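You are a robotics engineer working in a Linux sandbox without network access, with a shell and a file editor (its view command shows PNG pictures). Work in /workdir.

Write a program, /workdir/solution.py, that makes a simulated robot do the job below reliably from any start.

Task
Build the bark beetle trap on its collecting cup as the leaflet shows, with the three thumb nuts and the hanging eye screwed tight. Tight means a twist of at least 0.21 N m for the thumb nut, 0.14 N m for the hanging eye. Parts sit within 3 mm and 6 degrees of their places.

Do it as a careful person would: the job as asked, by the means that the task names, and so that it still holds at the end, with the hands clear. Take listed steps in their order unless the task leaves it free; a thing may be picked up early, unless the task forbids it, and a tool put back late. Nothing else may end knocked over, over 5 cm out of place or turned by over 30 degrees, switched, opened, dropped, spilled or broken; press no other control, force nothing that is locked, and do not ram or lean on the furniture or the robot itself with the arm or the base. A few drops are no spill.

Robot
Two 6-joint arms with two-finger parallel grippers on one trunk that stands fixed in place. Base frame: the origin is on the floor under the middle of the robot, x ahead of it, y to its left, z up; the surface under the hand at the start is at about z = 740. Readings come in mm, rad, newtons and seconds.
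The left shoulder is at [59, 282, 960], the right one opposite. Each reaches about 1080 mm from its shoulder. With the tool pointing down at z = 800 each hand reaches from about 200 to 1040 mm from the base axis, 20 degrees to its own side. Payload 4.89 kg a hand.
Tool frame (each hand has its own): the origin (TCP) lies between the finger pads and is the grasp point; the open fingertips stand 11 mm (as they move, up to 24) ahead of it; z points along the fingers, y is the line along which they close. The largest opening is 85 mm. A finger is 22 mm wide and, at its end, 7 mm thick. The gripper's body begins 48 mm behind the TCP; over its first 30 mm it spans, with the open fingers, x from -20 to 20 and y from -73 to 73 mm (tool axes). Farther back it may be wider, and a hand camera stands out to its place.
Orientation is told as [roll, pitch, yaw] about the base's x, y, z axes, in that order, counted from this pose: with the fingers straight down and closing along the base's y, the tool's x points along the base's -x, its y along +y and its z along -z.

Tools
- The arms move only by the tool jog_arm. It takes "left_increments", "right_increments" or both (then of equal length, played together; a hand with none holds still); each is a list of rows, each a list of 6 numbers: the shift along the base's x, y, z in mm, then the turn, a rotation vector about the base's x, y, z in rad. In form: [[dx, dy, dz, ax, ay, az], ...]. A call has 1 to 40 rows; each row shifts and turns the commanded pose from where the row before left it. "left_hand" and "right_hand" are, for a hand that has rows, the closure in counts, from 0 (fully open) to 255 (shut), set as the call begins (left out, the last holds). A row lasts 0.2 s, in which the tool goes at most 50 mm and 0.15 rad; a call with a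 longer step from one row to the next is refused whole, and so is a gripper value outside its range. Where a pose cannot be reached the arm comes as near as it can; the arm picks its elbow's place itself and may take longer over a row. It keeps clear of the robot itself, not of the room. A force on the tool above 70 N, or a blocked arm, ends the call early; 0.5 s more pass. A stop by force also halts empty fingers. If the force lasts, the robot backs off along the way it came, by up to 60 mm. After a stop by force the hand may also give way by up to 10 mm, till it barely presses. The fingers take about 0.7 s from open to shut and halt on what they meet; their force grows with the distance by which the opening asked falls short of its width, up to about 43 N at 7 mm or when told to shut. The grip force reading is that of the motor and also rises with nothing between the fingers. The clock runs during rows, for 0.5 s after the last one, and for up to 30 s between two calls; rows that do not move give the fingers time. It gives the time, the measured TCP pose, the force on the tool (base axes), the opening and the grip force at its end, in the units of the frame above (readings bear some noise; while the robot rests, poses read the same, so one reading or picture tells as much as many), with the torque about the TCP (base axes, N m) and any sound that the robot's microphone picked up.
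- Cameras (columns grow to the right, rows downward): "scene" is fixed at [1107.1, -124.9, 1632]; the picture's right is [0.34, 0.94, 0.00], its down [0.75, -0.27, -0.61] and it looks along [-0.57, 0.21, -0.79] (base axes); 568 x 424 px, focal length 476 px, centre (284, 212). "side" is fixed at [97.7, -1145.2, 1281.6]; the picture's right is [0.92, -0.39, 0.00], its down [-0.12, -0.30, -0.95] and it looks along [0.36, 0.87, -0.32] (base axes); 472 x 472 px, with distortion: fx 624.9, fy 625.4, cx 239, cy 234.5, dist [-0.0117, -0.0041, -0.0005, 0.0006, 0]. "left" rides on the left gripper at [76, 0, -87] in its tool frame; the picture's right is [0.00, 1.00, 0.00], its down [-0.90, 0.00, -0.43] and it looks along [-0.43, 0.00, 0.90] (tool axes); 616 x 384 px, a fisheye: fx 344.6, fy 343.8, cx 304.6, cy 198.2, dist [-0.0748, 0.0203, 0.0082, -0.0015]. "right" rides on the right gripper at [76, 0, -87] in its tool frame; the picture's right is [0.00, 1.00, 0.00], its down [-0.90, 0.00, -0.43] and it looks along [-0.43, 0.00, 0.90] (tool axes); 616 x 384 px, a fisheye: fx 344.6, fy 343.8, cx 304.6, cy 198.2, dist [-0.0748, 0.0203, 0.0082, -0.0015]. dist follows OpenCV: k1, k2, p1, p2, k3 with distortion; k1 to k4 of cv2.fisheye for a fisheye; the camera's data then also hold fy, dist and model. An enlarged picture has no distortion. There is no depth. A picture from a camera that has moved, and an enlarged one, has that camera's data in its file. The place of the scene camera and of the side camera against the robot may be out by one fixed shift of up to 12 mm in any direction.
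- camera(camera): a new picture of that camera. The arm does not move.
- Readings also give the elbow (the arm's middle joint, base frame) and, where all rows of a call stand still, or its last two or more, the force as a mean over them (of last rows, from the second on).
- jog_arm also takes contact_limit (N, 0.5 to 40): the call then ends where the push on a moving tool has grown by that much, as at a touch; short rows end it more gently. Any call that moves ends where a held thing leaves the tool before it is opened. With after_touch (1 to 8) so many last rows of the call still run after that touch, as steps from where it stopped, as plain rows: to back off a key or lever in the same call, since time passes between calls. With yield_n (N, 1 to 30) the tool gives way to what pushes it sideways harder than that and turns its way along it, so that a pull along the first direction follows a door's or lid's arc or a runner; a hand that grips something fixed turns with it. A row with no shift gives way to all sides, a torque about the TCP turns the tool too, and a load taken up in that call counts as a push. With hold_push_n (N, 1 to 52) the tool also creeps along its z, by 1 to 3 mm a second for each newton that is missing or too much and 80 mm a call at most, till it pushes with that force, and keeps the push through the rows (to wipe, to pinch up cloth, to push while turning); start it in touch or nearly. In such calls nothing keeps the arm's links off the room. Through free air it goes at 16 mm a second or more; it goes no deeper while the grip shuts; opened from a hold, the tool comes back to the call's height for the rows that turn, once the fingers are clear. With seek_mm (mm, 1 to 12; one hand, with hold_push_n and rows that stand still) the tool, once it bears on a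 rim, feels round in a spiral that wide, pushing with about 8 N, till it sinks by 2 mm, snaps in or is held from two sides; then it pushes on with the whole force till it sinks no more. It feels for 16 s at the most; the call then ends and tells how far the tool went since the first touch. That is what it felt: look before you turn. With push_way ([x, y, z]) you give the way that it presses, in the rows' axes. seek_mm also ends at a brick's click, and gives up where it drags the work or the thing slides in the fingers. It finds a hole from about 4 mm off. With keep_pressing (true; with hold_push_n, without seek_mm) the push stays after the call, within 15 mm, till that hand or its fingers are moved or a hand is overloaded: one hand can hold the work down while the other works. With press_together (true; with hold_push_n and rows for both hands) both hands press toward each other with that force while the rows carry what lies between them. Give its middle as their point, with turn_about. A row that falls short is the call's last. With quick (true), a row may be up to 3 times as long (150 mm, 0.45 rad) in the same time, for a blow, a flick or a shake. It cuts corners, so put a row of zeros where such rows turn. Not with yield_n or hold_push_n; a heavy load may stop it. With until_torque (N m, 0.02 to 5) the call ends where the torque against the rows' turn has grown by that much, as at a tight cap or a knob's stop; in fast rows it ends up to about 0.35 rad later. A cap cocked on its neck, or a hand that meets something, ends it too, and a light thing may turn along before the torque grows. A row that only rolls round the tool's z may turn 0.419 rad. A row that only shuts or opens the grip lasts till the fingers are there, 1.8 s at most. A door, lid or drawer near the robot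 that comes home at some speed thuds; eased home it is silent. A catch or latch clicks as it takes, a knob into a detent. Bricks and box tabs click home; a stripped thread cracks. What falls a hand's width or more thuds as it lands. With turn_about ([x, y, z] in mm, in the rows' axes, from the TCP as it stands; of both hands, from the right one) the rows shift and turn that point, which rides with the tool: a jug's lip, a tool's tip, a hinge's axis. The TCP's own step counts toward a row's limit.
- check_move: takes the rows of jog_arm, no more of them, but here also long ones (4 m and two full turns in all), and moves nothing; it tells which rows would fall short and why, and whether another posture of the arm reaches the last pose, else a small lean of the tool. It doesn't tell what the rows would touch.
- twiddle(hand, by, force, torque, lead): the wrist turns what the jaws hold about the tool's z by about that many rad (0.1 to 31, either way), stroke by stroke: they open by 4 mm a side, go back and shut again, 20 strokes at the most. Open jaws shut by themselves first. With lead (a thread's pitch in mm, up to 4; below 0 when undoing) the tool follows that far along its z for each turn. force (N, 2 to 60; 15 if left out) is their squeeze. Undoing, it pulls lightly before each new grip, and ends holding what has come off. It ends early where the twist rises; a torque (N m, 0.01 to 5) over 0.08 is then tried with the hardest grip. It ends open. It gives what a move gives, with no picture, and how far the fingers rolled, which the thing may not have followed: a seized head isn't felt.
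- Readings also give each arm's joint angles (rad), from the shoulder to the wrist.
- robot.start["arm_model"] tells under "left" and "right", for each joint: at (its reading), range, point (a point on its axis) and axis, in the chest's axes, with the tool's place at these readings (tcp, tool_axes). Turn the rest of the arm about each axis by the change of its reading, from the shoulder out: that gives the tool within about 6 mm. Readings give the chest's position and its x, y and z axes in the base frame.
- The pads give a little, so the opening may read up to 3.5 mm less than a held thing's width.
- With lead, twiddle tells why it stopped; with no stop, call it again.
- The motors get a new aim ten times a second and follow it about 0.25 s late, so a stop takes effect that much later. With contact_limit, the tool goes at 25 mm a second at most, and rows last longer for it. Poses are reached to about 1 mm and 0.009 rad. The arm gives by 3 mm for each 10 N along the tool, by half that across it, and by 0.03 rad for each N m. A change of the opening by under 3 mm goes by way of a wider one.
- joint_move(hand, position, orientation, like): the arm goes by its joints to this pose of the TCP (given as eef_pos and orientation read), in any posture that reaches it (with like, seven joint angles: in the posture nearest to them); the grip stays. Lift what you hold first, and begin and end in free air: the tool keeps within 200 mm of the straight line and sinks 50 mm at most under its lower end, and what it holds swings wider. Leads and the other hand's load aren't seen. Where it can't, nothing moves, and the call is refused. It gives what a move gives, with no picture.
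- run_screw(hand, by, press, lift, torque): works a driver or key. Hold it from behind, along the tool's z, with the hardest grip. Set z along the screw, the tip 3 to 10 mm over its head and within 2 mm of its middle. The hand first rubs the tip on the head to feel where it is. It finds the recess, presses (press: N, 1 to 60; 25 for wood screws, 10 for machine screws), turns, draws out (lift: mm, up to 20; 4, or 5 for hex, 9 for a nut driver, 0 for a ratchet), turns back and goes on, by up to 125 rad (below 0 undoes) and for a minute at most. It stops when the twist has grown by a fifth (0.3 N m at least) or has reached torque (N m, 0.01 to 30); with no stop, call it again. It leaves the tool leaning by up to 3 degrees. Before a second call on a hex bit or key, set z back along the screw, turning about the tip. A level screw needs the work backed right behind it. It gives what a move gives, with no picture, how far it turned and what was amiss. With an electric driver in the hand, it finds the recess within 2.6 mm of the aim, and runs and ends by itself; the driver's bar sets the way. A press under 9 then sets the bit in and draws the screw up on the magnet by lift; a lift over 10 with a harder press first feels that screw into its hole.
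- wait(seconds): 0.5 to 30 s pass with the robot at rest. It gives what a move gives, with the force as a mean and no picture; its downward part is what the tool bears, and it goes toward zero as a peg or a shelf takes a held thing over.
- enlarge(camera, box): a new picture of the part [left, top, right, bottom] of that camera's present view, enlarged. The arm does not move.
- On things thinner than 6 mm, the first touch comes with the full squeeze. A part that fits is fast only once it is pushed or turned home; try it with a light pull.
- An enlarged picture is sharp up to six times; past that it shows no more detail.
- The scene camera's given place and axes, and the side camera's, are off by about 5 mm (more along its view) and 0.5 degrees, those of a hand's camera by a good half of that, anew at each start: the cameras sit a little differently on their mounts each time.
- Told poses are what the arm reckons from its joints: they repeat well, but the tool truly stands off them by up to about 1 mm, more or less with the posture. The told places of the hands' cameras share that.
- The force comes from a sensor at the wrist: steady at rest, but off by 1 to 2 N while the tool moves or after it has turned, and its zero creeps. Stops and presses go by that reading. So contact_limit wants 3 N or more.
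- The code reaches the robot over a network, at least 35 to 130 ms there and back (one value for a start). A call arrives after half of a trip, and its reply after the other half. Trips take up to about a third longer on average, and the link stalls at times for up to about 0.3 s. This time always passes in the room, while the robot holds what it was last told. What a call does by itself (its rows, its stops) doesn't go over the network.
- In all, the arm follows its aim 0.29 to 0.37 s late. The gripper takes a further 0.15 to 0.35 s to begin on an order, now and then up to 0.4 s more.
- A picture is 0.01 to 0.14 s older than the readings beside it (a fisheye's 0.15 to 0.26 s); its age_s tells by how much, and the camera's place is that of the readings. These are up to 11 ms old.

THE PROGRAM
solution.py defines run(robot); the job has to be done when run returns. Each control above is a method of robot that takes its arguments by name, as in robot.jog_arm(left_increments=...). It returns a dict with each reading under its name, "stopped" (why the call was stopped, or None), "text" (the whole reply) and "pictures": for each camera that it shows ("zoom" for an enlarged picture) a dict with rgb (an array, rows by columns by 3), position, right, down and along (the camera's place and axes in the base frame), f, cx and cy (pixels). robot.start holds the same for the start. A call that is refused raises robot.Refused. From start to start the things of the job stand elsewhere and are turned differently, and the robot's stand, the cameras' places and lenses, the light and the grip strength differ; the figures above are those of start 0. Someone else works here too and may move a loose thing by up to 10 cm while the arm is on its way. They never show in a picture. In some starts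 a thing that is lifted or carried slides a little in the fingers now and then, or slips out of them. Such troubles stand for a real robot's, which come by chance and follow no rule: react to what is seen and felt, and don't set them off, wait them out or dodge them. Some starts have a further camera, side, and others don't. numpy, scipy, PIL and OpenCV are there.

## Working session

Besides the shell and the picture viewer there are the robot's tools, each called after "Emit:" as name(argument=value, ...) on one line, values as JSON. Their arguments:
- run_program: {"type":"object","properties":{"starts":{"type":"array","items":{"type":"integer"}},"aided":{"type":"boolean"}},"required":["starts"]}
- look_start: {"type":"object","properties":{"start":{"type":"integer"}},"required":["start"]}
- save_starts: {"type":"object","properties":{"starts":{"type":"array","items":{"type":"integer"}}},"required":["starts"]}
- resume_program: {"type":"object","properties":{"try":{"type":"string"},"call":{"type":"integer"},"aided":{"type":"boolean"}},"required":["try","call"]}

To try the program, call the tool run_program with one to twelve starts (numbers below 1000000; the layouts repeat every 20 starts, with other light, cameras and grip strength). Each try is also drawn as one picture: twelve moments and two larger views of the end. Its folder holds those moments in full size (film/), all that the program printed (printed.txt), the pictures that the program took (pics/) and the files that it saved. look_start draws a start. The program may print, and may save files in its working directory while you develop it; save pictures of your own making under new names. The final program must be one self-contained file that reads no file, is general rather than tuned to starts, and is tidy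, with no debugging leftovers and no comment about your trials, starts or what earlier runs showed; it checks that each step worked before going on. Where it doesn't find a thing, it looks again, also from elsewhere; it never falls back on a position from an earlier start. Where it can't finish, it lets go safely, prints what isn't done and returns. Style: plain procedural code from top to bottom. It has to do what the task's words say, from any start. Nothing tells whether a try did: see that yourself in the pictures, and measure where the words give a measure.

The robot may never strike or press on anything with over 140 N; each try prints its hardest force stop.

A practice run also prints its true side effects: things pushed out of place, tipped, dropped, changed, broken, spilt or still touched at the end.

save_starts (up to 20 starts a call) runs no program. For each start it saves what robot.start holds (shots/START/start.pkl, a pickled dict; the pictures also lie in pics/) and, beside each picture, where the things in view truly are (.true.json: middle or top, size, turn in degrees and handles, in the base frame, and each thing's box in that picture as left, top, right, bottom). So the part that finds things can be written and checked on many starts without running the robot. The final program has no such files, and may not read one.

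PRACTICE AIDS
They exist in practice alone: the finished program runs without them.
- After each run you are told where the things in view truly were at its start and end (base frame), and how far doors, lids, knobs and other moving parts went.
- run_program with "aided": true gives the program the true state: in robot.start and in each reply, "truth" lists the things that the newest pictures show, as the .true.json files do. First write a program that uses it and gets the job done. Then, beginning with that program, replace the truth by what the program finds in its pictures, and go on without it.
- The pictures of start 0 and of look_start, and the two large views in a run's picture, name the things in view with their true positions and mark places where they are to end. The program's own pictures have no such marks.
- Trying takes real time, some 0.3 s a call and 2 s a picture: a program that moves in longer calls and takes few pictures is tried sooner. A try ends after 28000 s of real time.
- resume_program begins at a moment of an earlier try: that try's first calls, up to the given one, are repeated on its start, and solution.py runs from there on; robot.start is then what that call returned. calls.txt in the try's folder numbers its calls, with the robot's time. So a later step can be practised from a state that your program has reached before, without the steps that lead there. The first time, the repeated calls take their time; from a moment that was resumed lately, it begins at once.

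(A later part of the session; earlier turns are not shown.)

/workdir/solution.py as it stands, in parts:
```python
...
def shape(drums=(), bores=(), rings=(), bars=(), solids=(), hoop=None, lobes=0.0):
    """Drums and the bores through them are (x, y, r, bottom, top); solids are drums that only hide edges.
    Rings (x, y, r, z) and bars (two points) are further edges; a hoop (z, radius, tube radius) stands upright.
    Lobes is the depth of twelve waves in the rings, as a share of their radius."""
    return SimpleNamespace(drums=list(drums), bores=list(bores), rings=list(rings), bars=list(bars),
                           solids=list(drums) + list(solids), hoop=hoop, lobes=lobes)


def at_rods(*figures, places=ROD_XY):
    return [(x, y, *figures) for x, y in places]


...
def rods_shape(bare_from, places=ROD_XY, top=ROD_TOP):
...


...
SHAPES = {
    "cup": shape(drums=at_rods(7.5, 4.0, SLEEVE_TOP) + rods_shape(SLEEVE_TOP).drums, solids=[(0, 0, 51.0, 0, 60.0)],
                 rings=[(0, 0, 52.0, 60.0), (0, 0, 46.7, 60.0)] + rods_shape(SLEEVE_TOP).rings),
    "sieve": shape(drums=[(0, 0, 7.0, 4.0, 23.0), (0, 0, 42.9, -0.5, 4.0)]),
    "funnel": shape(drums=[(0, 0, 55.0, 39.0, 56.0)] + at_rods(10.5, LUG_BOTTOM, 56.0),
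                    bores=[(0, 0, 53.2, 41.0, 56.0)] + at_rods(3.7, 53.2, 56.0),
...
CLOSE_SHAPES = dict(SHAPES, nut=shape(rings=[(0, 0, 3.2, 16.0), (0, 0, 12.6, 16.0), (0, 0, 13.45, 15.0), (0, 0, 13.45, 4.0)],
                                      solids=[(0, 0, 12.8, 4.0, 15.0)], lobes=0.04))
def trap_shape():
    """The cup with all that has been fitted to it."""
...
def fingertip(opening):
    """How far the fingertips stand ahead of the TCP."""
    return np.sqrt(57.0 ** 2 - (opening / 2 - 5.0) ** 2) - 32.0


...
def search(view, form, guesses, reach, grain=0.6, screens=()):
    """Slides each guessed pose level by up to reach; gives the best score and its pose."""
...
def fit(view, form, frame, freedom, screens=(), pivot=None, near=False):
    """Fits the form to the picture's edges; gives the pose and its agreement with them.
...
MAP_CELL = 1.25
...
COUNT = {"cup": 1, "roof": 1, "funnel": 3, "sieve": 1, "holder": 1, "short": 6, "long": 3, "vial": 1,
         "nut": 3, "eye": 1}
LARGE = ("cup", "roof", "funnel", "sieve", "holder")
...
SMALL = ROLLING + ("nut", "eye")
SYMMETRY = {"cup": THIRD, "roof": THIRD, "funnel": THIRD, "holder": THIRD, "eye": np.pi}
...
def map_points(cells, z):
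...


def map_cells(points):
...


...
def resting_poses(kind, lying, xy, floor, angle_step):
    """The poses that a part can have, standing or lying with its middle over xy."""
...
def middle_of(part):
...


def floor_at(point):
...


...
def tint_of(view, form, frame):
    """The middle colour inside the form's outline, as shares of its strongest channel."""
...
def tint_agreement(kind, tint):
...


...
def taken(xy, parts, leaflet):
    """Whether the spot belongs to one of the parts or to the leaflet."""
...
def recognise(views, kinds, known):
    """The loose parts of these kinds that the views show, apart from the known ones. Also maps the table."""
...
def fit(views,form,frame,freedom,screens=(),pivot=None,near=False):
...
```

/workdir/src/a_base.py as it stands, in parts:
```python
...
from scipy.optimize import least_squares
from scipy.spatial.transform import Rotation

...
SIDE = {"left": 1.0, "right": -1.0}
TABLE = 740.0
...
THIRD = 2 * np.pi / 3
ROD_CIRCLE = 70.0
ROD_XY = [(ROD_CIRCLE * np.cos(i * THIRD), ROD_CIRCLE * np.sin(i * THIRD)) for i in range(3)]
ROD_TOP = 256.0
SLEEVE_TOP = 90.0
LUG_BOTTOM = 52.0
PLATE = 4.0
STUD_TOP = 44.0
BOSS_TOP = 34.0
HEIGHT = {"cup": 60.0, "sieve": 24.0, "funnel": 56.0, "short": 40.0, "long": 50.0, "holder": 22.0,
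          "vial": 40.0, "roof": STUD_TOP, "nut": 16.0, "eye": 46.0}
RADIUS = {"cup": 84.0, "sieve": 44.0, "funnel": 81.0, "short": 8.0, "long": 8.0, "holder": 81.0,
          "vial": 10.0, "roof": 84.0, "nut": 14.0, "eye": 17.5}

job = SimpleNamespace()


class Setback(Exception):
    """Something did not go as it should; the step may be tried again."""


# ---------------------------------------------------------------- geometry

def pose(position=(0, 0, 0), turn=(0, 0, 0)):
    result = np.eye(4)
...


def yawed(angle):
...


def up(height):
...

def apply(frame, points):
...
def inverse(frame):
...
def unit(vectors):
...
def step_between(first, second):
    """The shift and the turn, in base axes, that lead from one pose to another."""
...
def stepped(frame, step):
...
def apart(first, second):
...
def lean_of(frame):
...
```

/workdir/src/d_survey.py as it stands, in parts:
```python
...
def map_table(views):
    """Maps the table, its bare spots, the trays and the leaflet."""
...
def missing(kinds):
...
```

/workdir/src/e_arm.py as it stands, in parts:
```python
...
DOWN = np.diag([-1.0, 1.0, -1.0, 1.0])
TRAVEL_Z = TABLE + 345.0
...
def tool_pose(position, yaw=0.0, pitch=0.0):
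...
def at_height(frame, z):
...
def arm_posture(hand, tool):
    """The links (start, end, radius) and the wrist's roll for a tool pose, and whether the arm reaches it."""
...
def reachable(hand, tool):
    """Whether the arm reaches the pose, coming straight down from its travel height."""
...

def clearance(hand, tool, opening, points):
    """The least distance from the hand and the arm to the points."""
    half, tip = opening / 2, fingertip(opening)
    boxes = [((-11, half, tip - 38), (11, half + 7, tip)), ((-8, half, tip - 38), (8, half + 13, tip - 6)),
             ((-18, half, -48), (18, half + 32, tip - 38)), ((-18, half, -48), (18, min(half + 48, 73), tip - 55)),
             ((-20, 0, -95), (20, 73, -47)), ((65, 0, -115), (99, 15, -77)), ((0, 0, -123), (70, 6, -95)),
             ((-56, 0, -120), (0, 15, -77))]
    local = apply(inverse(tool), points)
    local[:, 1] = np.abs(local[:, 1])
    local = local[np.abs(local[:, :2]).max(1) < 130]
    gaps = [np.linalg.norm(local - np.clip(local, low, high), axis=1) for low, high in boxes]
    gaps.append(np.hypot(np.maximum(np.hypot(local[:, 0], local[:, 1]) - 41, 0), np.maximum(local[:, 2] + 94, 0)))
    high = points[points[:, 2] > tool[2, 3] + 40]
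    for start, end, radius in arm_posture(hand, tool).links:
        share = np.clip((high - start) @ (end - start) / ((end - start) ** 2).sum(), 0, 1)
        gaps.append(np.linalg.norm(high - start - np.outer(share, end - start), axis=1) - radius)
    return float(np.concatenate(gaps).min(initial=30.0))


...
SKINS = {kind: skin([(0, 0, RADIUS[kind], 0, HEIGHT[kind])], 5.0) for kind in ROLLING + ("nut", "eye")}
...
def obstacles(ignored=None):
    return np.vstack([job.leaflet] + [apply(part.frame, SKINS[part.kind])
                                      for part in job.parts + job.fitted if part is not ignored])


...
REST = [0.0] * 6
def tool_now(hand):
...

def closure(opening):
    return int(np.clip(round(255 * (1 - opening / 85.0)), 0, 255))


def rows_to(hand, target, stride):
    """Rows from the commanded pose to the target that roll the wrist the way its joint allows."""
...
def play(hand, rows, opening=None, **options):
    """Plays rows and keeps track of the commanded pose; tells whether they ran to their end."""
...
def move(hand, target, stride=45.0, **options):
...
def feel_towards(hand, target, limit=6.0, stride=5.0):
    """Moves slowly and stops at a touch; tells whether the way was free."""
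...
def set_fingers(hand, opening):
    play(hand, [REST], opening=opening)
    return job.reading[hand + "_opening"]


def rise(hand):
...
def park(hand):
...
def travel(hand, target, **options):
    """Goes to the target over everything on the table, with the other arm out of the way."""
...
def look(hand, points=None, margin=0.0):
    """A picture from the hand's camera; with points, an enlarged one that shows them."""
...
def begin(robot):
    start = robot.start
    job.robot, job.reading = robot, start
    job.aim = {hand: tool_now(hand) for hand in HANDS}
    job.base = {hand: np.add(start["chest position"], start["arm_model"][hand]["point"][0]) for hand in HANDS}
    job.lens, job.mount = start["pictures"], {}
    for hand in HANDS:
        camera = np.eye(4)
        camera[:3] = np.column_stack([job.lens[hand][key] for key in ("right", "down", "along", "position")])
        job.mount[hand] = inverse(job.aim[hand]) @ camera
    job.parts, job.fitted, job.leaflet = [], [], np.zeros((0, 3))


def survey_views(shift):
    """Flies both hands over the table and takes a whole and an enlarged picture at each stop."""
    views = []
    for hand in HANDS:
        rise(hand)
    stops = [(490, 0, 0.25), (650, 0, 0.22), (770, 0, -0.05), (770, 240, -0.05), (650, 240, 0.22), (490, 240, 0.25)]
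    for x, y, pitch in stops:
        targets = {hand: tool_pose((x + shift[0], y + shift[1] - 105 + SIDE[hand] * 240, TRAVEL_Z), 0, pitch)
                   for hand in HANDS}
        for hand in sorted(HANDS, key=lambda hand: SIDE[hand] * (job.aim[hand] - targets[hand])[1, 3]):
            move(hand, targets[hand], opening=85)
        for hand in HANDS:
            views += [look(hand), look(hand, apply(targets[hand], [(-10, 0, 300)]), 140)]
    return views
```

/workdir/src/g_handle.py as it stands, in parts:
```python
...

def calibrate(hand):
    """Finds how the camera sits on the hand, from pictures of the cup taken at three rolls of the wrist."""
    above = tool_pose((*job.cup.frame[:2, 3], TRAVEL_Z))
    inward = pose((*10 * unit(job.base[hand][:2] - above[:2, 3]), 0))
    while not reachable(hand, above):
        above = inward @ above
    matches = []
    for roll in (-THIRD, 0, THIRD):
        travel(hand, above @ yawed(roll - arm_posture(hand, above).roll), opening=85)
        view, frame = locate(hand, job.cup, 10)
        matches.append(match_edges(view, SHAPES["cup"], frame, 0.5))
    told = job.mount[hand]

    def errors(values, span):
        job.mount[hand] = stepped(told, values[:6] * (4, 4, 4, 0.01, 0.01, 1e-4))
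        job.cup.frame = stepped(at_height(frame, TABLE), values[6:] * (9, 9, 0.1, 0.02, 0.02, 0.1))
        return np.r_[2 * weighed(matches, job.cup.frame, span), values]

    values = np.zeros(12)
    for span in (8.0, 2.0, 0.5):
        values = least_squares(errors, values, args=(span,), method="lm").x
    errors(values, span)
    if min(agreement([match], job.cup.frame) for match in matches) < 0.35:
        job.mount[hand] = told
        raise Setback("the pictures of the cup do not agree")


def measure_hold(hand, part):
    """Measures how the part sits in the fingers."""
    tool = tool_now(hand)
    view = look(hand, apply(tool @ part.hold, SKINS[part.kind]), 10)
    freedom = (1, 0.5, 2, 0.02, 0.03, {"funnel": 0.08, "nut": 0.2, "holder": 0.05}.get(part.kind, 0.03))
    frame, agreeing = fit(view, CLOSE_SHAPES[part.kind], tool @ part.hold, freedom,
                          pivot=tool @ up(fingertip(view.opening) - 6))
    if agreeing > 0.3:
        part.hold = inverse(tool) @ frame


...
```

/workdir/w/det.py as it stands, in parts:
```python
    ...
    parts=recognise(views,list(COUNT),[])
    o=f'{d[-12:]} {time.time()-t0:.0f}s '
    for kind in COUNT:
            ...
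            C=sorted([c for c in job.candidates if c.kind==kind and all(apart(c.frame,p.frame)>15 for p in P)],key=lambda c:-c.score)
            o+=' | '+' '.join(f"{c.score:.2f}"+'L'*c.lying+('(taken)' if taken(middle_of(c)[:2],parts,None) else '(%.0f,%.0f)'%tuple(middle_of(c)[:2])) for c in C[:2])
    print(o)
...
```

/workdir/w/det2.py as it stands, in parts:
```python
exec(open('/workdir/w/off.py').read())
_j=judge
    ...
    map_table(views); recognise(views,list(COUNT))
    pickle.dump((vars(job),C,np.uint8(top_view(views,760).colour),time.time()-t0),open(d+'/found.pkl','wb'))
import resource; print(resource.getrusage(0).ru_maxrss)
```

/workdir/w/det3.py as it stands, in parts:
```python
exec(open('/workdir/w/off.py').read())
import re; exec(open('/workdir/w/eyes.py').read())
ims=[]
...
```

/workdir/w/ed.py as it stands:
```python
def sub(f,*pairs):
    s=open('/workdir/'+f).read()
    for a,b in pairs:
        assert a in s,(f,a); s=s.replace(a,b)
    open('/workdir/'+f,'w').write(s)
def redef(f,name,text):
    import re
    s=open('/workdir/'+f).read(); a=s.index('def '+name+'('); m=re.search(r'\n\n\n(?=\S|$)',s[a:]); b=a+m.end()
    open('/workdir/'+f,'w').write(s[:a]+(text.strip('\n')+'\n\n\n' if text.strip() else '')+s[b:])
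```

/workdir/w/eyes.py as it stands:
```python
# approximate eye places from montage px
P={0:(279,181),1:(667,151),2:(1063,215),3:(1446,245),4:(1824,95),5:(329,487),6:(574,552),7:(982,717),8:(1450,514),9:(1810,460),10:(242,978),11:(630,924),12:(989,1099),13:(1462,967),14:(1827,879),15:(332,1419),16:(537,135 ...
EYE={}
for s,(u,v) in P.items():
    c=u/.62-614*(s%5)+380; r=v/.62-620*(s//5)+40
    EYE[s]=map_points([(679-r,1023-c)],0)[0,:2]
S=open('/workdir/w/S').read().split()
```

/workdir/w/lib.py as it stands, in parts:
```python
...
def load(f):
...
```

```bash
cd /workdir; cp -r src src_old; python3 - <<'EOF'
import sys; sys.path.insert(0,'w')
from ed import *
sub('src/e_arm.py',
('''    return float(np.concatenate(gaps).min(initial=30.0))''','''    camera_height = apply(tool, (99, 0, -77))[2] - TABLE
    return float(np.concatenate(gaps).min(initial=min(30.0, camera_height - 20)))'''),
('np.vstack([job.leaflet] + [','np.vstack([job.fixtures] + ['),
('''                                      for part in job.parts + job.fitted if''','''                                       for part in job.parts + job.fitted if'''),
('''def clearance(''','''def within_reach(hand, tool):
    """The pose, shifted towards the shoulder as far as is needed to reach it."""
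    inward = unit(job.base[hand][:2] - tool[:2, 3])
    poses = (pose((*distance * inward, 0)) @ tool for distance in range(0, 400, 10))
    return next((frame for frame in poses if reachable(hand, frame)), tool)


def nearer_hand(point):
    return "left" if point[1] > 0 else "right"


def clearance('''),
('''    job.parts, job.fitted, job.leaflet = [], [], np.zeros((0, 3))
''','''    job.parts, job.fitted, job.not_there = [], [], []
    job.cup = job.held = job.last_seen = None
    job.surveys = 0
'''))
redef('src/e_arm.py','survey_views','''def look_down(hand):
    """A whole and an enlarged picture of the table under the hand."""
    return [look(hand), look(hand, apply(job.aim[hand], [(-10, 0, 300)]), 140)]


def survey_views():
    """Flies both hands over the table and looks down at each stop; each survey has other stops."""
    shift = ((0, 0), (-50, 50), (-20, -50), (-80, 0))[job.surveys % 4]
    job.surveys += 1
    views = []
    for hand in HANDS:
        rise(hand)
    stops = [(490, 0, 0.25), (650, 0, 0.22), (770, 0, -0.05), (770, 240, -0.05), (650, 240, 0.22), (490, 240, 0.25)]
    for x, y, pitch in stops:
        targets = {hand: tool_pose((x + shift[0], y + shift[1] - 105 + SIDE[hand] * 240, TRAVEL_Z), 0, pitch)
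                   for hand in HANDS}
        for hand in sorted(HANDS, key=lambda hand: SIDE[hand] * (job.aim[hand] - targets[hand])[1, 3]):
            move(hand, targets[hand], opening=85)
        for hand in HANDS:
            views += look_down(hand)
    return views


def look_for(kinds):
    """Looks for missing parts: round the spot where one was last seen, then all over the table afresh."""
    if missing(kinds) and job.last_seen is not None:
        (x, y, _), hand, views = job.last_seen, nearer_hand(job.last_seen), []
        for ahead, aside in ((10, -40), (90, 40)):
            travel(hand, within_reach(hand, tool_pose((x + ahead, y + aside, TRAVEL_Z), 0, 0.2)), opening=85)
            views += look_down(hand)
        recognise(views, kinds)
    if missing(kinds):
        views = survey_views()
        job.parts = [part for part in job.parts if part is job.cup]
        recognise(views, COUNT)
''')
EOF
cat > src/f_plan.py <<'EOF'
# ---------------------------------------------------------------- choosing grips

# The width between the pads, and the height of the fingertips over the part's underside.
GRIP = {"sieve": (14.0, 8.0), "funnel": (4.0, 44.5), "short": (16.0, 24.0), "long": (16.0, 32.0),
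        "holder": (29.3, 8.0), "vial": (20.0, 24.0), "roof": (25.6, 18.0), "nut": (28.0, 7.5),
        "eye": (9.0, 18.0), "cup": (6.0, ROD_TOP - 32.0)}
# Parts that are held off their axis: how far from it, and at which angles from a rod.
OFF_AXIS = {"funnel": (53.6, np.radians(range(40, 81, 4))), "cup": (ROD_CIRCLE, [0.0])}
# How far over its seat a part may be let go, where the hand has no room to follow it down.
SLIDE = {"short": 80, "sieve": 20, "funnel": 80}
FINGER_ROOM = 12.0
UPRIGHT_TILTS = (0.0, 0.15, -0.15, 0.3, -0.3, 0.45, -0.45, 0.6, -0.6)
LYING_TILTS = (0.8, -0.8, 1.0, -1.0, 0.65, -0.65)


def grips(kind, tilt):
    """The distinct poses of the tool in the part's frame, leaning by tilt about the line between the pads."""
    width, height = GRIP[kind]
    if kind in OFF_AXIS:
        radius, angles = OFF_AXIS[kind]
        spots = [yawed(angle) @ pose((radius, 0, 0), (0, 0, side * np.pi / 2)) for angle in angles for side in (-1, 1)]
    else:
        spots = [yawed(angle) for angle in np.arange(0, THIRD if kind in ("holder", "roof") else 0.1, THIRD / 8)]
    height += abs(tilt) * (-6 if kind in ("short", "long") else 5)
    return [spot @ pose((0, 0, height), (0, tilt, 0)) @ DOWN @ up(-fingertip(width)) for spot in spots]


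def spins(frame, step):
    return [frame @ yawed(angle) for angle in np.arange(0, 2 * np.pi - 0.01, step)]


def end_for_end(kind, frame):
    return frame @ pose((0, 0, HEIGHT[kind]), (np.pi, 0, 0))


def near_obstacles(frame, ignored=None):
    points = obstacles(ignored)
    return points[np.linalg.norm(points[:, :2] - frame[:2, 3], axis=1) < 150 + points[:, 2] - TABLE]


def pose_cost(hand, tool, kind, points):
    """How awkward the pose is, for want of room and by the wrist's roll; infinite if it is impossible."""
    if tool[2, 2] > -0.5 or not reachable(hand, tool):
        return np.inf
    gap = clearance(hand, tool, GRIP[kind][0] + FINGER_ROOM, points)
    return np.inf if gap < 1.5 else 6 / min(gap, 15) + 0.05 * arm_posture(hand, tool).roll ** 2


def best_pickup(hand, part, grip, points):
    """The cheapest pose of the tool that gives this grip on a resting part, with its cost."""
    frames = spins(part.frame, np.pi if part.lying else SYMMETRY.get(part.kind, np.pi / 18))
    if part.lying and part.kind in ("short", "long"):
        frames += [end_for_end(part.kind, frame) for frame in frames]
    options = []
    for frame in frames:
        corners = apply(frame @ grip, [(x, 0, fingertip(GRIP[part.kind][0])) for x in (-11, 11)])
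        tool = up(max(0.0, floor_at(middle_of(part)) + 1.5 - corners[:, 2].min())) @ frame @ grip
        turn = np.linalg.norm(step_between(job.aim[hand], tool)[3:]) * (apart(job.aim[hand], tool) < 30)
        options.append((pose_cost(hand, tool, part.kind, points) + 0.5 * turn, tool))
    return min(options, key=lambda option: option[0])


def best_delivery(hand, kind, target, grip, points):
    """The cheapest of the part's equal poses at the target, with its cost and the height that it is let go at."""
    best = (np.inf, target, 0.0)
    for height in range(0, SLIDE.get(kind, 1) if apart(target, job.cup.frame) < 80 else 1, 4):
        if 0.02 * height + 0.4 < best[0]:
            for frame in spins(target, THIRD if SYMMETRY.get(kind) == THIRD else np.pi / 12):
                cost = pose_cost(hand, up(height) @ frame @ grip, kind, points) + 0.02 * height
                best = min(best, (cost, frame, height), key=lambda option: option[0])
    return best


def plan_transfer(part, target, tilts=UPRIGHT_TILTS):
    """The best hand and grip to take the part from where it is to the target; the cost is infinite if there is none."""
    here, there = near_obstacles(part.frame, part), near_obstacles(target, part)
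    best = SimpleNamespace(cost=np.inf)
    for rank, tilt in enumerate(LYING_TILTS if part.lying else tilts):
        for hand in HANDS:
            for grip in grips(part.kind, tilt):
                cost = 0.6 * ((rank + 1) // 2) + 0.4 * (SIDE[hand] * (part.frame - job.cup.frame)[1, 3] < 0)
                cost += best_pickup(hand, part, grip, here)[0]
                if cost + 0.4 < best.cost:
                    cost += best_delivery(hand, part.kind, target, grip, there)[0]
                    if cost < best.cost:
                        best = SimpleNamespace(cost=cost, part=part, hand=hand, grip=grip)
        if rank % 2 == 0 and best.cost < 3.5 + 0.3 * rank:
            break
    return best


def free_places(part, onward):
    """Bare spots for a small part to stand on, clear of the trap and of the other parts, the best first."""
    spots = map_points(8 * np.argwhere(job.bare[::8, ::8]), TABLE)[:, :2]
    spots = spots[[not taken(xy) for xy in spots]]
    others = np.vstack([apply(other.frame, SKINS[other.kind]) for other in job.parts])
    room = KDTree(np.vstack([others, job.fixtures[job.fixtures[:, 2] > TABLE + 20]])[:, :2]).query(spots)[0]
    from_trap = KDTree([job.cup.frame[:2, 3], onward[:2, 3]]).query(spots)[0]
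    costs = 200 / np.clip(room, 1, 70) + from_trap / 300 + spots[:, 0] / 300
    places = []
    for index in np.argsort(costs):
        place = pose((*spots[index], floor_at(spots[index])))
        if room[index] > 30 and from_trap[index] > 160 and all(apart(place, other) > 40 for other in places):
            places.append(place)
    return places[:15]


def handy_cup_place():
    """The nearest place from which the hands can work upright over the rods, and the small parts in the way to it."""
    seats = [(0.0, 0.0)] + ROD_XY
    needs = {hand: np.zeros(4) for hand in HANDS}
    others = [part for part in job.parts if part is not job.cup]
    for part in others:
        hand = nearer_hand((part.frame - job.cup.frame)[:3, 3] - (0, 60, 0))
        needs[hand] += (0, 20, 20, 20) if part.kind in ("short", "long", "nut") else (60, 0, 0, 0)
    start, radii = apply(job.cup.frame, at_rods(0.0, places=seats)), np.array([52, 15, 15, 15])
    room = cv2.distanceTransform(np.uint8(job.table & ~job.trays), cv2.DIST_L2, 5) * MAP_CELL
    best = (np.inf, job.cup.frame, [])
    for shift in sorted(((x, y, 0) for x in range(-180, 1, 10) for y in range(-100, 101, 10)), key=np.linalg.norm):
        cost = np.linalg.norm(shift) + sum(need * (not reachable(hand, tool_pose(seat + shift + (8, 0, 0))))
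                                           for hand in HANDS for need, seat in zip(needs[hand], start))
        if cost < best[0]:
            path = start + np.linspace(0, 1, 12)[:, None, None] * shift
            margins = (room[map_cells(path)].T - radii).min(1)
            in_the_way = []
            for part in others:
                gaps = np.linalg.norm((path - middle_of(part))[..., :2], axis=2) - radii - RADIUS[part.kind]
                if gaps.min() < min(10, gaps[0].min() - 1) or gaps[-1].min() < min(25, gaps[0].min() - 1):
                    in_the_way.append(part)
            cost += sum(np.inf if part.kind in LARGE else 50 for part in in_the_way)
            if cost < best[0] and margins.min() > min(6, margins[0] - 1.5):
                best = (cost, pose(shift) @ job.cup.frame, in_the_way)
    return best[1:]


EOF
python3 - <<'EOF'
import sys; sys.path.insert(0,'/workdir/w')
from ed import *
sub('src/a_base.py',("from scipy.spatial.transform","from scipy.spatial import KDTree\nfrom scipy.spatial.transform"))
sub('src/f_plan.py',("def free_places(part, onward):","def free_places(onward):"))
s=open('/workdir/src/g_handle.py').read()
cal=s[s.index('def calibrate('):s.index('def measure_hold(')]
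cal=cal.replace('''    above = tool_pose((*job.cup.frame[:2, 3], TRAVEL_Z))
    inward = pose((*10 * unit(job.base[hand][:2] - above[:2, 3]), 0))
    while not reachable(hand, above):
        above = inward @ above
''','''    find_cup()
    above = within_reach(hand, tool_pose((*job.cup.frame[:2, 3], TRAVEL_Z)))
''').replace("for match in matches) < 0.35","for match in matches) < 0.3")
open('/workdir/src/g_handle.py','w').write('''# ---------------------------------------------------------------- measuring the cameras, the trap and a held part

def set_cup(frame):
    job.cup.frame = frame
    for part in job.fitted:
        part.frame = frame @ part.seat


def forget(part):
    job.parts = [other for other in job.parts if other is not part]
    job.last_seen = middle_of(part)


def find_cup():
    look_for(["cup"])
    if missing(["cup"]):
        raise Setback("the cup is nowhere to be seen")
    set_cup(job.cup.frame)


def locate(hand, part, reach):
    """Measures a resting part from where the hand is; gives the view and the part's pose."""
    kind, middle = part.kind, middle_of(part)
    view = look(hand, apply(part.frame, SKINS[kind]), reach)
    angle_step = 0.03 if kind in LARGE else 0.1
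    frame = search(view, SHAPES[kind], resting_poses(kind, part.lying, middle[:2], floor_at(middle), angle_step), reach)[1]
    freedom = (1.5, 1.5, 2, 0.02, 0.02, 0.2 if kind == "nut" else angle_step)
    frame, agreeing = fit(view, CLOSE_SHAPES[kind], frame, freedom)
    if agreeing < 0.35 or kind in SMALL and tint_agreement(kind, tint_of(view, SHAPES[kind], frame)) < 0.1:
        forget(part)
        job.not_there.append(part)
        raise Setback(f"the {NAME[kind]} is not where it was")
    if part.lying and kind == "vial":
        cap = shape(drums=[(0, 0, 10.0, 29.0, 39.0)])
        frame = min(frame, end_for_end(kind, frame), key=lambda option: tint_of(view, cap, option)[1])
    return view, frame


'''+cal+'''def holds(hand, kind):
    width = GRIP[kind][0]
    return max(1.0, width - 5.0) < job.reading[hand + "_opening"] < width + 4.0


def measure_hold(part):
    """Measures how the part sits in the fingers; tells whether it was seen there."""
    tool = tool_now(part.hand)
    view = look(part.hand, apply(tool @ part.hold, SKINS[part.kind]), 14)
    spin = {"funnel": 0.08, "nut": 0.2, "holder": 0.05}.get(part.kind, 0.03)
    pivot = tool @ up(fingertip(view.opening) - 6)
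    (frame, agreeing), slid = (fit(view, CLOSE_SHAPES[part.kind], tool @ part.hold, freedom, pivot=pivot)
                               for freedom in ((1, 0.5, 2, 0.02, 0.03, spin), (3, 0.5, 4, 0.04, 0.12, 2 * spin)))
    if slid[1] > agreeing + 0.06:
        frame, agreeing = slid
    if agreeing > 0.3:
        part.hold = inverse(tool) @ frame
    return agreeing > 0.3 and holds(part.hand, part.kind)


def measure_trap(hand, seat=np.eye(4)):
    """Measures the trap, and finely the rod ends or the stud over the seat, as far as a held part lets them be seen."""
    screens = [(SHAPES[job.held.kind], tool_now(hand) @ job.held.hold)] if job.held else []
    view = look(hand, apply(job.cup.frame, SKINS["cup"]), 10)
    (frame, agreeing), pushed = (fit(view, trap_shape(), job.cup.frame, (shift, shift, 0.3, 0.002, 0.002, turn), screens)
                                 for shift, turn in ((2, 0.02), (8, 0.12)))
    if pushed[1] > agreeing + 0.02:
        frame, agreeing = pushed
    if agreeing < 0.25:
        if len(job.fitted) < 2:
            forget(job.cup)
        raise Setback("the cup is not where it was")
    on_stud, on_one_rod = seat[2, 3] > ROD_TOP, np.hypot(*seat[:2, 3]) > 1
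    places = [seat[:2, 3]] if on_stud or on_one_rod else ROD_XY
    top = seat[2, 3] + STUD_TOP - BOSS_TOP if on_stud else ROD_TOP
    if len(places) == 1:
        view = look(hand, apply(frame, at_rods(top - 10, places=places)), 20)
    screens += [(SHAPES[part.kind], frame @ part.seat) for part in job.fitted[-7:]]
    set_cup(fit(view, rods_shape(top - 60, places, top), frame, (0.5, 0.5, 0.1, 1e-4, 1e-4, 0.003), screens, near=True)[0])


def inspect_trap(hand):
    travel(hand, within_reach(hand, tool_pose((*job.cup.frame[:2, 3], TRAVEL_Z))), opening=85)
    measure_trap(hand)


def confirm_seat(hand, kind, seat):
    """Looks whether such a part rests in the seat, and if so counts it as fitted."""
    part = SimpleNamespace(kind=kind, hand=hand, seat=seat, frame=job.cup.frame @ seat, lying=False)
    view = look(hand, apply(part.frame, SKINS[kind]), 10)
    freedom = (1, 1, 2, 0.02, 0.02, 0.2 if kind in THREAD else 0.01)
    frame, agreeing = fit(view, CLOSE_SHAPES[kind], part.frame, freedom, [(rods_shape(SLEEVE_TOP), job.cup.frame)])
    if agreeing < 0.38 or abs((frame - part.frame)[2, 3]) > 4.5 or lean_of(frame) > 0.1:
        return False
    part.frame = frame
    job.fitted.append(part)
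    return True


# ---------------------------------------------------------------- picking and placing

# Where a part is aimed, along and across the camera's view, one try after the other.
AIMS = ((0, 0), (0, 0), (1.3, 0), (-1.3, 0), (0, 1.3), (0, -1.3), (2.6, 0), (-2.6, 0))


def aim_for(hand, tool):
    """The commanded pose that should bring the readings to this pose."""
    return stepped(tool, np.clip(step_between(tool_now(hand), job.aim[hand]), -1.5, 1.5) * (1, 1, 1, 0, 0, 0))


def grasp(plan):
    """Looks at the part from close by, lowers the fingers round it and shuts them."""
    hand, part = plan.hand, plan.part
    width, height = GRIP[part.kind]
    points = near_obstacles(part.frame, part)
    tool = best_pickup(hand, part, plan.grip, points)[1]
    hover = max(TABLE + 110, tool[2, 3] + 45)
    travel(hand, at_height(tool, hover), opening=85)
    part.frame = locate(hand, part, 14)[1]
    cost, tool = best_pickup(hand, part, plan.grip, points)
    if cost == np.inf:
        raise Setback(f"there is no room for this grip on the {NAME[part.kind]}")
    go = travel if np.linalg.norm(step_between(job.aim[hand], tool)[3:]) > 0.25 else move
    go(hand, at_height(tool, hover), opening=width + FINGER_ROOM)
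    move(hand, aim_for(hand, up(HEIGHT[part.kind] - height + 8 if part.kind != "cup" else 40) @ tool))
    if not feel_towards(hand, aim_for(hand, tool), 5.0, 4.0):
        touched = tool_now(hand)
        move(hand, up(1.5) @ touched)
        if touched[2, 3] > tool[2, 3] + 2:
            tips = [(0, side * (width / 2 + 9), fingertip(width)) for side in (-1, 1)]
            job.fixtures = np.vstack([job.fixtures, apply(touched, tips)])
            raise Setback(f"the fingers met something beside the {NAME[part.kind]}")
    frames = spins(part.frame, np.pi if part.lying else SYMMETRY.get(part.kind, np.pi / 18))
    frames += [end_for_end(part.kind, frame) for frame in frames if part.lying]
    part.frame = min(frames, key=lambda frame: np.linalg.norm((frame @ plan.grip - tool)[:3, :3]))
    part.hand, part.hold = hand, inverse(tool_now(hand)) @ part.frame
    part.hold[1, 3] = inverse(plan.grip)[1, 3]
    set_fingers(hand, 0)
    if not holds(hand, part.kind):
        set_fingers(hand, width + FINGER_ROOM)
        raise Setback(f"the fingers did not shut on the {NAME[part.kind]}")
    forget(part)
    job.held = part


def release():
    part, job.held = job.held, None
    set_fingers(part.hand, GRIP[part.kind][0] + FINGER_ROOM)
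    job.last_seen = tool_now(part.hand)[:3, 3]
    rise(part.hand)


def set_down(place):
    """Stands the held part on a free place."""
    part, hand = job.held, job.held.hand
    place = best_delivery(hand, part.kind, place, inverse(part.hold), near_obstacles(place))[1]
    travel(hand, up(70) @ place @ inverse(part.hold))
    measure_hold(part)
    move(hand, up(10) @ place @ inverse(part.hold), 25)
    feel_towards(hand, up(-3) @ place @ inverse(part.hold), 3.0, 1.5)
    if holds(hand, part.kind):
        part.frame, part.lying = place, False
        job.parts.append(part)
    release()


def shift_aside(part, onward):
    """Stands a small part on a bare spot from which an upright hand can take it on to the onward pose."""
    for place in free_places(onward):
        plan = plan_transfer(part, place)
        standing = SimpleNamespace(kind=part.kind, frame=place, lying=False)
        if plan.cost < np.inf and plan_transfer(standing, onward, [0.0]).cost < 5:
            grasp(plan)
            return set_down(place)
    forget(part)
    job.not_there.append(part)
    raise Setback(f"neither hand can take the {NAME[part.kind]} from where it is")


def bring_cup_near():
    """Slides the cup by a rod to where the hands can work on it, if it stands too far away."""
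    find_cup()
    place, in_the_way = handy_cup_place()
    if apart(place, job.cup.frame) < 5:
        return
    for part in in_the_way:
        shift_aside(part, place @ up(ROD_TOP + 20))
    plan = plan_transfer(job.cup, place)
    if plan.cost == np.inf:
        return
    grasp(plan)
    shift = pose((*(place - job.cup.frame)[:2, 3], 0))
    start = job.aim[plan.hand]
    feel_towards(plan.hand, shift @ start, 10.0)
    job.cup.frame = pose((*(job.aim[plan.hand] - start)[:2, 3], 0)) @ job.cup.frame
    job.parts.append(job.cup)
    release()
    job.cup.frame = at_height(locate(plan.hand, job.cup, 14)[1], TABLE)


def lead_in(part, seat, mouth):
    """Lines the held part up over its seat and feels it past the mouth; gives its seat as it is turned and aimed."""
    hand, kind = part.hand, part.kind
    clear = max(mouth, ROD_TOP) + 10
    back = {"funnel": 50, "nut": 16, "eye": 16, "short": 10, "long": 10}.get(kind, 0)

    def tool_for(aim, z):
        return job.cup.frame @ at_height(aim, z) @ inverse(part.hold)

    for along, across in AIMS:
        ahead = unit(tool_for(seat, clear)[:3, 0] * (1, 1, 0))
        viewpoint = within_reach(hand, pose(-back * ahead) @ tool_for(seat, clear + 4))
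        (move if apart(job.aim[hand], viewpoint) < back + 5 else travel)(hand, viewpoint)
        if not measure_hold(part):
            raise Setback(f"the {NAME[kind]} is not in the fingers as it was")
        if kind != "roof":
            measure_trap(hand, seat)
        aim = pose(job.cup.frame[:3, :3].T @ (along * ahead + across * np.cross((0, 0, 1), ahead))) @ seat
        if clear > mouth + 10:
            move(hand, aim_for(hand, tool_for(aim, clear)))
        move(hand, aim_for(hand, tool_for(aim, mouth + 4)), 25)
        feel_towards(hand, aim_for(hand, tool_for(aim, mouth - (13 if kind in THREAD else 9))), 4.0, 2.0)
        if SYMMETRY.get(kind) == THIRD or kind in THREAD:
            measure_hold(part)
        holes = [(0, 0, 0)] if SYMMETRY.get(kind) != THIRD else at_rods(0.0)
        if apply(inverse(job.cup.frame) @ tool_now(hand) @ part.hold, holes)[:, 2].max() < mouth - 4:
            return aim
        print(f"The {NAME[kind]} did not go on; lining it up again.")
        move(hand, tool_for(aim, clear + 4), 15)
    raise Setback(f"the {NAME[kind]} does not go on")


def put(seat):
    """Brings the held part to its seat; a nut or the eye is only started on its thread."""
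    part, hand, kind = job.held, job.held.hand, job.held.kind
    target = job.cup.frame @ seat
    cost, frame, height = best_delivery(hand, kind, target, inverse(part.hold), near_obstacles(target))
    if cost == np.inf:
        raise Setback(f"the {NAME[kind]} cannot be brought to its seat with this grip")
    seat = inverse(job.cup.frame) @ frame
    mouths = {"sieve": HEIGHT["cup"], "vial": seat[2, 3] + 18, "funnel": ROD_TOP - LUG_BOTTOM, "eye": seat[2, 3] + 7}
    aim = lead_in(part, seat, mouths.get(kind, ROD_TOP))
    if kind in THREAD:
        turn = yawed(-min(1.5, 2.85 - wrist_roll(hand)))
        play(hand, rows_to(hand, job.aim[hand] @ part.hold @ turn @ inverse(part.hold), 5.0), until_torque=0.1)
        seat = seat @ turn
    else:
        feel_towards(hand, aim_for(hand, job.cup.frame @ up(height + 1.5) @ aim @ inverse(part.hold)), 5.0)
    release()
    if not confirm_seat(hand, kind, seat):
        raise Setback(f"the {NAME[kind]} is not seen in its seat")


def install(kind, seat):
    """Fetches a part of this kind and puts it in the seat."""
    find_cup()
    if missing([kind]):
        hand = nearer_hand((job.cup.frame @ seat)[:3, 3])
        inspect_trap(hand)
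        if confirm_seat(hand, kind, seat):
            return
    if kind == "roof":
        for part in job.parts:
            if part.kind in THREAD and apart(part.frame, job.cup.frame) < 125:
                shift_aside(part, job.cup.frame @ up(ROD_TOP + 20))
    for _ in range(2):
        look_for([kind])
        target = job.cup.frame @ seat
        parts = sorted((part for part in job.parts if part.kind == kind),
                       key=lambda part: apart(part.frame, job.cup.frame) + 1000 * part.lying)
        if not parts:
            raise Setback(f"no {NAME[kind]} is to be seen")
        best = SimpleNamespace(cost=np.inf)
        for part in parts:
            if best.cost > 4:
                plan = plan_transfer(part, target, [0.0] if kind in THREAD else UPRIGHT_TILTS)
                best = min(best, plan, key=lambda option: option.cost)
        if best.cost < np.inf:
            if kind == "roof":
                inspect_trap(best.hand)  # Once in the hand, the roof hides the trap.
            grasp(best)
            return put(seat)
        shift_aside(parts[0], target)
    raise Setback(f"no {NAME[kind]} can be brought to its seat")


''')
sub('src/a_base.py',('''
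job = SimpleNamespace()''','''NAME = {"cup": "collecting cup", "sieve": "drain sieve", "funnel": "funnel", "short": "short spacer",
        "long": "long spacer", "holder": "lure holder", "vial": "lure vial", "roof": "roof", "nut": "thumb nut",
        "eye": "hanging eye"}
# Of the threaded parts: how far they screw down, and the twist (N m) that counts as tight.
THREAD = {"nut": 6.0, "eye": 3.0}
TIGHT = {"nut": 0.21, "eye": 0.14}

job = SimpleNamespace()'''))
sub('src/e_arm.py',('''def closure(''','''def wrist_roll(hand):
    return job.reading[hand + "_joint angles"][-1]


def closure('''),('''    play(hand, [REST], opening=opening)
    return job.reading[hand + "_opening"]
''','''    play(hand, [REST], opening=opening)
'''))
EOF
cat > src/h_screw.py <<'EOF'
# ---------------------------------------------------------------- screwing

# The turn after which the fingers fit the part again, and the opening with which they pass round it.
PERIOD = {"nut": np.pi / 6, "eye": np.pi}
PASSING = {"nut": 42.0, "eye": 52.0}
# How far the hand bears down as it turns. On the eye this keeps the trap from spinning on the table.
BEARING = {"nut": 0.7, "eye": 1.8}
FAST_ROLL = 0.41


def roll(hand, angle, step, opening=None, sink=0.0, **options):
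    """Sets the fingers, sinks and rolls the wrist; tells whether it got to the end."""
    count = int(abs(angle) / step) + 1
    rows = [REST] * (opening is not None) + [[0, 0, -sink, 0, 0, 0]] * (sink > 0)
    return play(hand, rows + [[0, 0, 0, *(job.aim[hand][:3, 2] * angle / count).tolist()]] * count, opening, **options)


def centre_on(part):
    """Measures the nut or the eye between the open fingers and centres the upright hand on it."""
    hand, grip = part.hand, grips(part.kind, 0.0)[0]
    heading = -job.aim[hand][:2, 0]
    part.frame = pose(part.frame[:3, 3], (0, 0, np.arctan2(heading[1], heading[0])))
    view = look(hand, apply(part.frame, SKINS[part.kind]), 14)
    for shift in (1.5, 6.0):
        frame, agreeing = fit(view, CLOSE_SHAPES[part.kind], part.frame, (shift, shift, 2, 0.01, 0.01, 0.2))
        if agreeing > 0.45:
            part.frame[:3, 3] = frame[:3, 3]
            if not feel_towards(hand, aim_for(hand, part.frame @ grip)):
                raise Setback(f"the fingers met something beside the {NAME[part.kind]}")
            return
    raise Setback(f"the {NAME[part.kind]} is not seen on its thread")


def tighten(part):
    """Turns in small steps with the hardest grip; tells whether the twist has risen safely over the tight one."""
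    hand, kind = part.hand, part.kind
    zero = job.reading[hand + "_moment"][2]
    roll(hand, 0.02, 0.1, 0, BEARING[kind] * (1.5 if kind == "eye" else 0.5))
    twists = []
    while len(twists) < 4 or max(twists) > 0.06 and len(twists) < 14:
        roll(hand, 0.045, 0.1)
        twists.append(job.reading[hand + "_moment"][2] - zero)
        if sum(twist > 1.1 * TIGHT[kind] for twist in twists) > (1 if twists[-1] > 1.35 * TIGHT[kind] else 4):
            print(f"The {NAME[kind]} is tight at {max(twists):.2f} N m.")
            return True
    return False


def screw_down(part, seat):
    """Runs a nut or the eye down its thread, stroke by stroke, and tightens it."""
    hand, kind = part.hand, part.kind
    tool = best_pickup(hand, part, grips(kind, 0.0)[0], job.fixtures)[1]
    travel(hand, up(HEIGHT[kind] - GRIP[kind][1] + 4) @ tool, opening=PASSING[kind])
    snug, heights = False, [np.inf] * 5
    for _ in range(20):
        roll(hand, -PERIOD[kind] * int((wrist_roll(hand) + 2.95) / PERIOD[kind]), FAST_ROLL, PASSING[kind])
        centre_on(part)
        heights.append((part.frame - job.cup.frame @ seat)[2, 3])
        if heights[-1] < 2.0 and (snug or heights[-1] > heights[-3] - 0.3):
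            snug, tight = False, tighten(part)
            if tight:
                part.seat = seat
                set_fingers(hand, PASSING[kind])
                return rise(hand)
            heights += [np.inf] * 5
        elif heights[-1] > heights[-5] - 0.5:
            break
        else:
            step = FAST_ROLL if kind == "nut" and heights[-1] > 2.0 else 0.22
            snug = not roll(hand, 2.9 - wrist_roll(hand), step, GRIP[kind][0] - 3.5, BEARING[kind], until_torque=0.08)
    raise Setback(f"the {NAME[kind]} does not run down its thread")


# ---------------------------------------------------------------- the whole job

def leaflet_steps():
    """The parts in the leaflet's order, each with its seat in the cup's frame."""
    steps, level = [("sieve", up(7.5))], SLEEVE_TOP
    for kind in ("funnel", "short", "funnel", "short", "funnel", "holder", "long", "roof", "nut"):
        if kind in LARGE:
            steps.append((kind, up(level - LUG_BOTTOM * (kind == "funnel"))))
        else:
            steps += [(kind, pose((x, y, level))) for x, y in ROD_XY]
        if kind == "holder":
            steps.append(("vial", up(level + PLATE)))
        if kind == "nut":
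            steps.append(("eye", up(level - PLATE + BOSS_TOP)))
        level += PLATE if kind in LARGE else HEIGHT[kind]
    return steps


def take_stock():
    """Maps the table, sets the hands' cameras right on the cup and finds the parts."""
    views = survey_views()
    map_table(views)
    recognise(views, ["cup"])
    for hand in HANDS:
        persist(calibrate, hand)
    map_table(views)
    recognise(views, COUNT)
    look_for(COUNT)


def free_hands():
    """Puts down what is still held and lifts both hands clear."""
    part = job.held
    if part and holds(part.hand, part.kind) and part is not job.cup:
        set_down(free_places(job.cup.frame)[0] if part.lying else part.frame)
    elif part:
        release()
    for hand in HANDS:
        rise(hand)


def persist(action, *arguments):
    """Does the action; after a setback it frees the hands and begins it again."""
    for attempt in range(6):
        try:
            if attempt:
                free_hands()
            return action(*arguments)
        except (Setback, job.robot.Refused) as setback:
            print(f"Setback: {setback}.")
    raise GiveUp()


def withdraw():
    free_hands()
    for hand in HANDS:
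        park(hand)


def run(robot):
    begin(robot)
    steps = leaflet_steps()
    try:
        persist(take_stock)
        persist(bring_cup_near)
        while steps:
            kind, seat = steps[0]
            persist(install, kind, up(THREAD.get(kind, 0.0)) @ seat)
            if kind in THREAD:
                persist(screw_down, job.fitted[-1], seat)
            print(f"Fitted: {NAME[kind]}.")
            steps.pop(0)
        print("The trap is built.")
    except GiveUp:
        print("Not done: " + ", ".join(NAME[kind] for kind, _ in steps) + ".")
    try:
        persist(withdraw)
    except GiveUp:
        print("The hands could not be drawn back.")
EOF
python3 - <<'EOF'
import sys; sys.path.insert(0,'/workdir/w')
from ed import *
sub('src/a_base.py',('''the step may be tried again."""
''','''the step may be tried again."""


class GiveUp(Exception):
    """A step has failed too often."""
'''))
EOF
bash w/build.sh; python3 -m pyflakes solution.py 2>&1 | head
cat > w/plan.py <<'EOF'
exec(open('/workdir/w/off.py').read()); exec(open('/workdir/w/eyes.py').read())
O=[]
def grasp(plan):
    p=plan.part; c,tool=best_pickup(plan.hand,p,plan.grip,near_obstacles(p.frame,p)); p.hand=plan.hand; p.hold=inverse(plan.grip); forget(p); job.held=p
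    t=lean_of(plan.grip@DOWN)
    O.append(p.kind[:2]+('L' if plan.hand=='left' else '')+(f'~{t:.2f}' if t>.01 else '')+(f'[{c:.1f}]' if c>1.2 else ''))
def set_down(place):
    p=job.held; p.frame=place; p.lying=False; job.parts.append(p); job.held=None; O[-1]+='>(%.0f,%.0f)'%tuple(place[:2,3])
def put(seat):
    p=job.held; t=job.cup.frame@seat; c,f,h=best_delivery(p.hand,p.kind,t,inverse(p.hold),near_obstacles(t)); p.seat=inverse(job.cup.frame)@f; p.frame=f; job.fitted.append(p); job.held=None
    O[-1]+=(f'^{h}' if h else '')+(f'({c-.02*h:.1f})' if c-.02*h>1.2 else '')
def inspect_trap(h): pass
def look_for(k): pass
for s in map(int,sys.argv[1:]):
    J,C,im,dt=pickle.load(open(S[s]+'/found.pkl','rb')); vars(job).update(J); O.clear(); t0=time.time()
    job.aim={h:tool_pose((470,SIDE[h]*500,1100)) for h in HANDS}
    try:
        place,way=handy_cup_place()
        if apart(place,job.cup.frame)>5:
            for p in way: shift_aside(p,place@up(ROD_TOP+20))
            grasp(plan_transfer(job.cup,place)); O[-1]+='(%.0f,%.0f)'%tuple(job.cup.frame[:2,3]); set_down(place)
        for kind,seat in leaflet_steps(): install(kind,up(THREAD.get(kind,0))@seat)
    except Setback as e: O.append('FAIL '+str(e))
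    print(s,f'{time.time()-t0:.0f}s',' '.join(O).replace('0.','.'),flush=True)
EOF
export OMP_NUM_THREADS=1 OPENBLAS_NUM_THREADS=1; (python3 w/plan.py $(seq 0 9) & python3 w/plan.py $(seq 10 19); wait) 2>&1 | sort -n
```

```text
python3.13: No module named pyflakes
0 15s si^16 fuL(1.4) sh~.15^76 sh^76 sh^76 fuL^24 sh^32 sh^32 sh^32 fuL ho vi loL[1.9] lo lo roL nu nu nu ey
1 14s si^16 fuL(1.4) shL^76 sh^76 sh^76 fuL^24 sh^32 sh^32 sh^32 fuL ho vi~.15 lo lo lo roL nu[3.0] nu nu ey~.15[2.1]>(540,-160) ey
2 11s sh>(740,-200) cuL(751,58)>(661,48) si^16 fuL(1.4) shL~.15^76 sh^76 sh^76 fuL^24 sh^32 sh^32 sh^32 fuL ho vi lo~.30 lo~.15 lo roL nu nu nu[4.0] ey
3 15s si^16 fuL(1.4) sh^76 sh^76 sh^76 fuL^24 sh^32 sh^32 sh^32 fuL ho vi loL~.15[1.4] lo lo nu~.15>(370,30) roL nuL nu nu ey
4 11s shL>(570,140) sh>(810,-110) cuL(792,50)>(692,30) siL~.45>(570,570) siL^16 fuL(1.4) shL^76 sh^76 sh^76 fuL^24 shL~.45 sh^32 sh^32 fuL ho vi lo~.45 lo~.15 lo roL nu nu nu ey
5 15s cuL(682,-33)>(662,-23) si>(520,100) siL^16 fuL(1.4) shL^76 shL~.15^76 sh^76 fuL^24 sh^32 sh^32 sh~1.00 fuL ho vi loL~.30 lo lo roL nu nu~.15[1.3]>(520,80) nuL nuL~.30>(520,80) nuL ey
6 10s si^16 fuL(1.4) sh^76 sh^76 sh^76 fuL^24 sh^32 sh^32 sh^32 fuL ho viL lo lo lo roL nu nu[1.3] nu ey
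7 14s si^16(2.2) fuL(1.4) shL~.15^76 sh^76 sh^76 fuL^24 sh^32 sh^32 sh^32 fuL ho vi lo loL lo roL nu nu nu ey
8 12s siL~.30>(470,520) siL^16 fuL(1.4) shL^76 shL^76 sh^76 fuL^24 sh^32 sh^32 sh^32 fuL ho vi lo~.15[2.3] lo lo roL nu nu nu ey
9 15s cuL(717,66)>(697,26) si~.15>(610,170) siL^16 fuL(1.4) sh^76 shL~.15^76 sh~.30^76 fuL^24 sh~.30^32 sh^32 sh^32 fuL ho vi loL~.15 loL~.30 lo roL nu nu nu ey~.30[1.4]>(610,170) eyL
10 16s si^16 fuL(1.4) shL^76 sh~.15^76 sh^76 fuL^24 sh^32 sh^32 sh^32 fuL ho vi lo lo lo roL nu nu nu ey
11 13s si^16 fuL(1.4) sh^76 sh^76 sh^76 fuL^24 sh^32 sh^32 sh^32 fuL ho vi loL~.30 loL lo roL nu nu nu ey
12 13s si^16 fuL(1.4) sh^76 sh^76 sh^76 fuL^24 sh^32 sh^32 sh^32 fuL ho vi loL[1.4] lo lo roL nuL nu nu ey
13 13s si^16 fuL(1.4) sh^76 sh~.15^76 sh^76 fuL^24 sh^32 sh^32 sh^32 fuL ho vi lo~.15 lo lo roL nu nu nu ey
14 10s cu(649,71)>(639,71) si^16 fuL(1.4) sh^76 sh~.15^76 sh^76 fuL^24 shL~.30^32 sh^32 sh^32 fuL ho vi lo~.15 loL~.15 lo roL nu nu nu ey
15 11s si^16 fuL(1.4) sh^76 sh^76 sh^76 fuL^24 sh^32 sh^32 sh^32 fuL ho vi lo loL lo roL nu nu nu ey
16 12s si^16 fuL(1.4) sh^76 sh^76 sh^76 fuL^24 sh^32 sh^32 sh^32 fuL ho vi lo lo lo~.80 roL nu nu nu ey~.15[3.8]>(380,30) ey
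17 12s siL~.15>(560,230) siL^16 fuL(1.4) shL^76 sh^76 shL^76 fuL^24 sh^32 sh^32 sh~.80 fuL ho vi lo~.15 lo lo roL nu nu nuL~.15>(500,230) nuL ey
18 13s cu(659,54)>(649,44) si^16 fuL(1.4) sh^76 sh^76 shL^76 fuL^24 sh^32 sh^32 sh^32 fuL ho vi lo lo lo roL nu nu nu ey[1.2]
19 13s si^16 fuL(1.4) sh^76 sh^76 sh^76 fuL^24 sh^32 sh^32 sh^32 fuL ho viL lo lo lo roL nu nu nu ey
```

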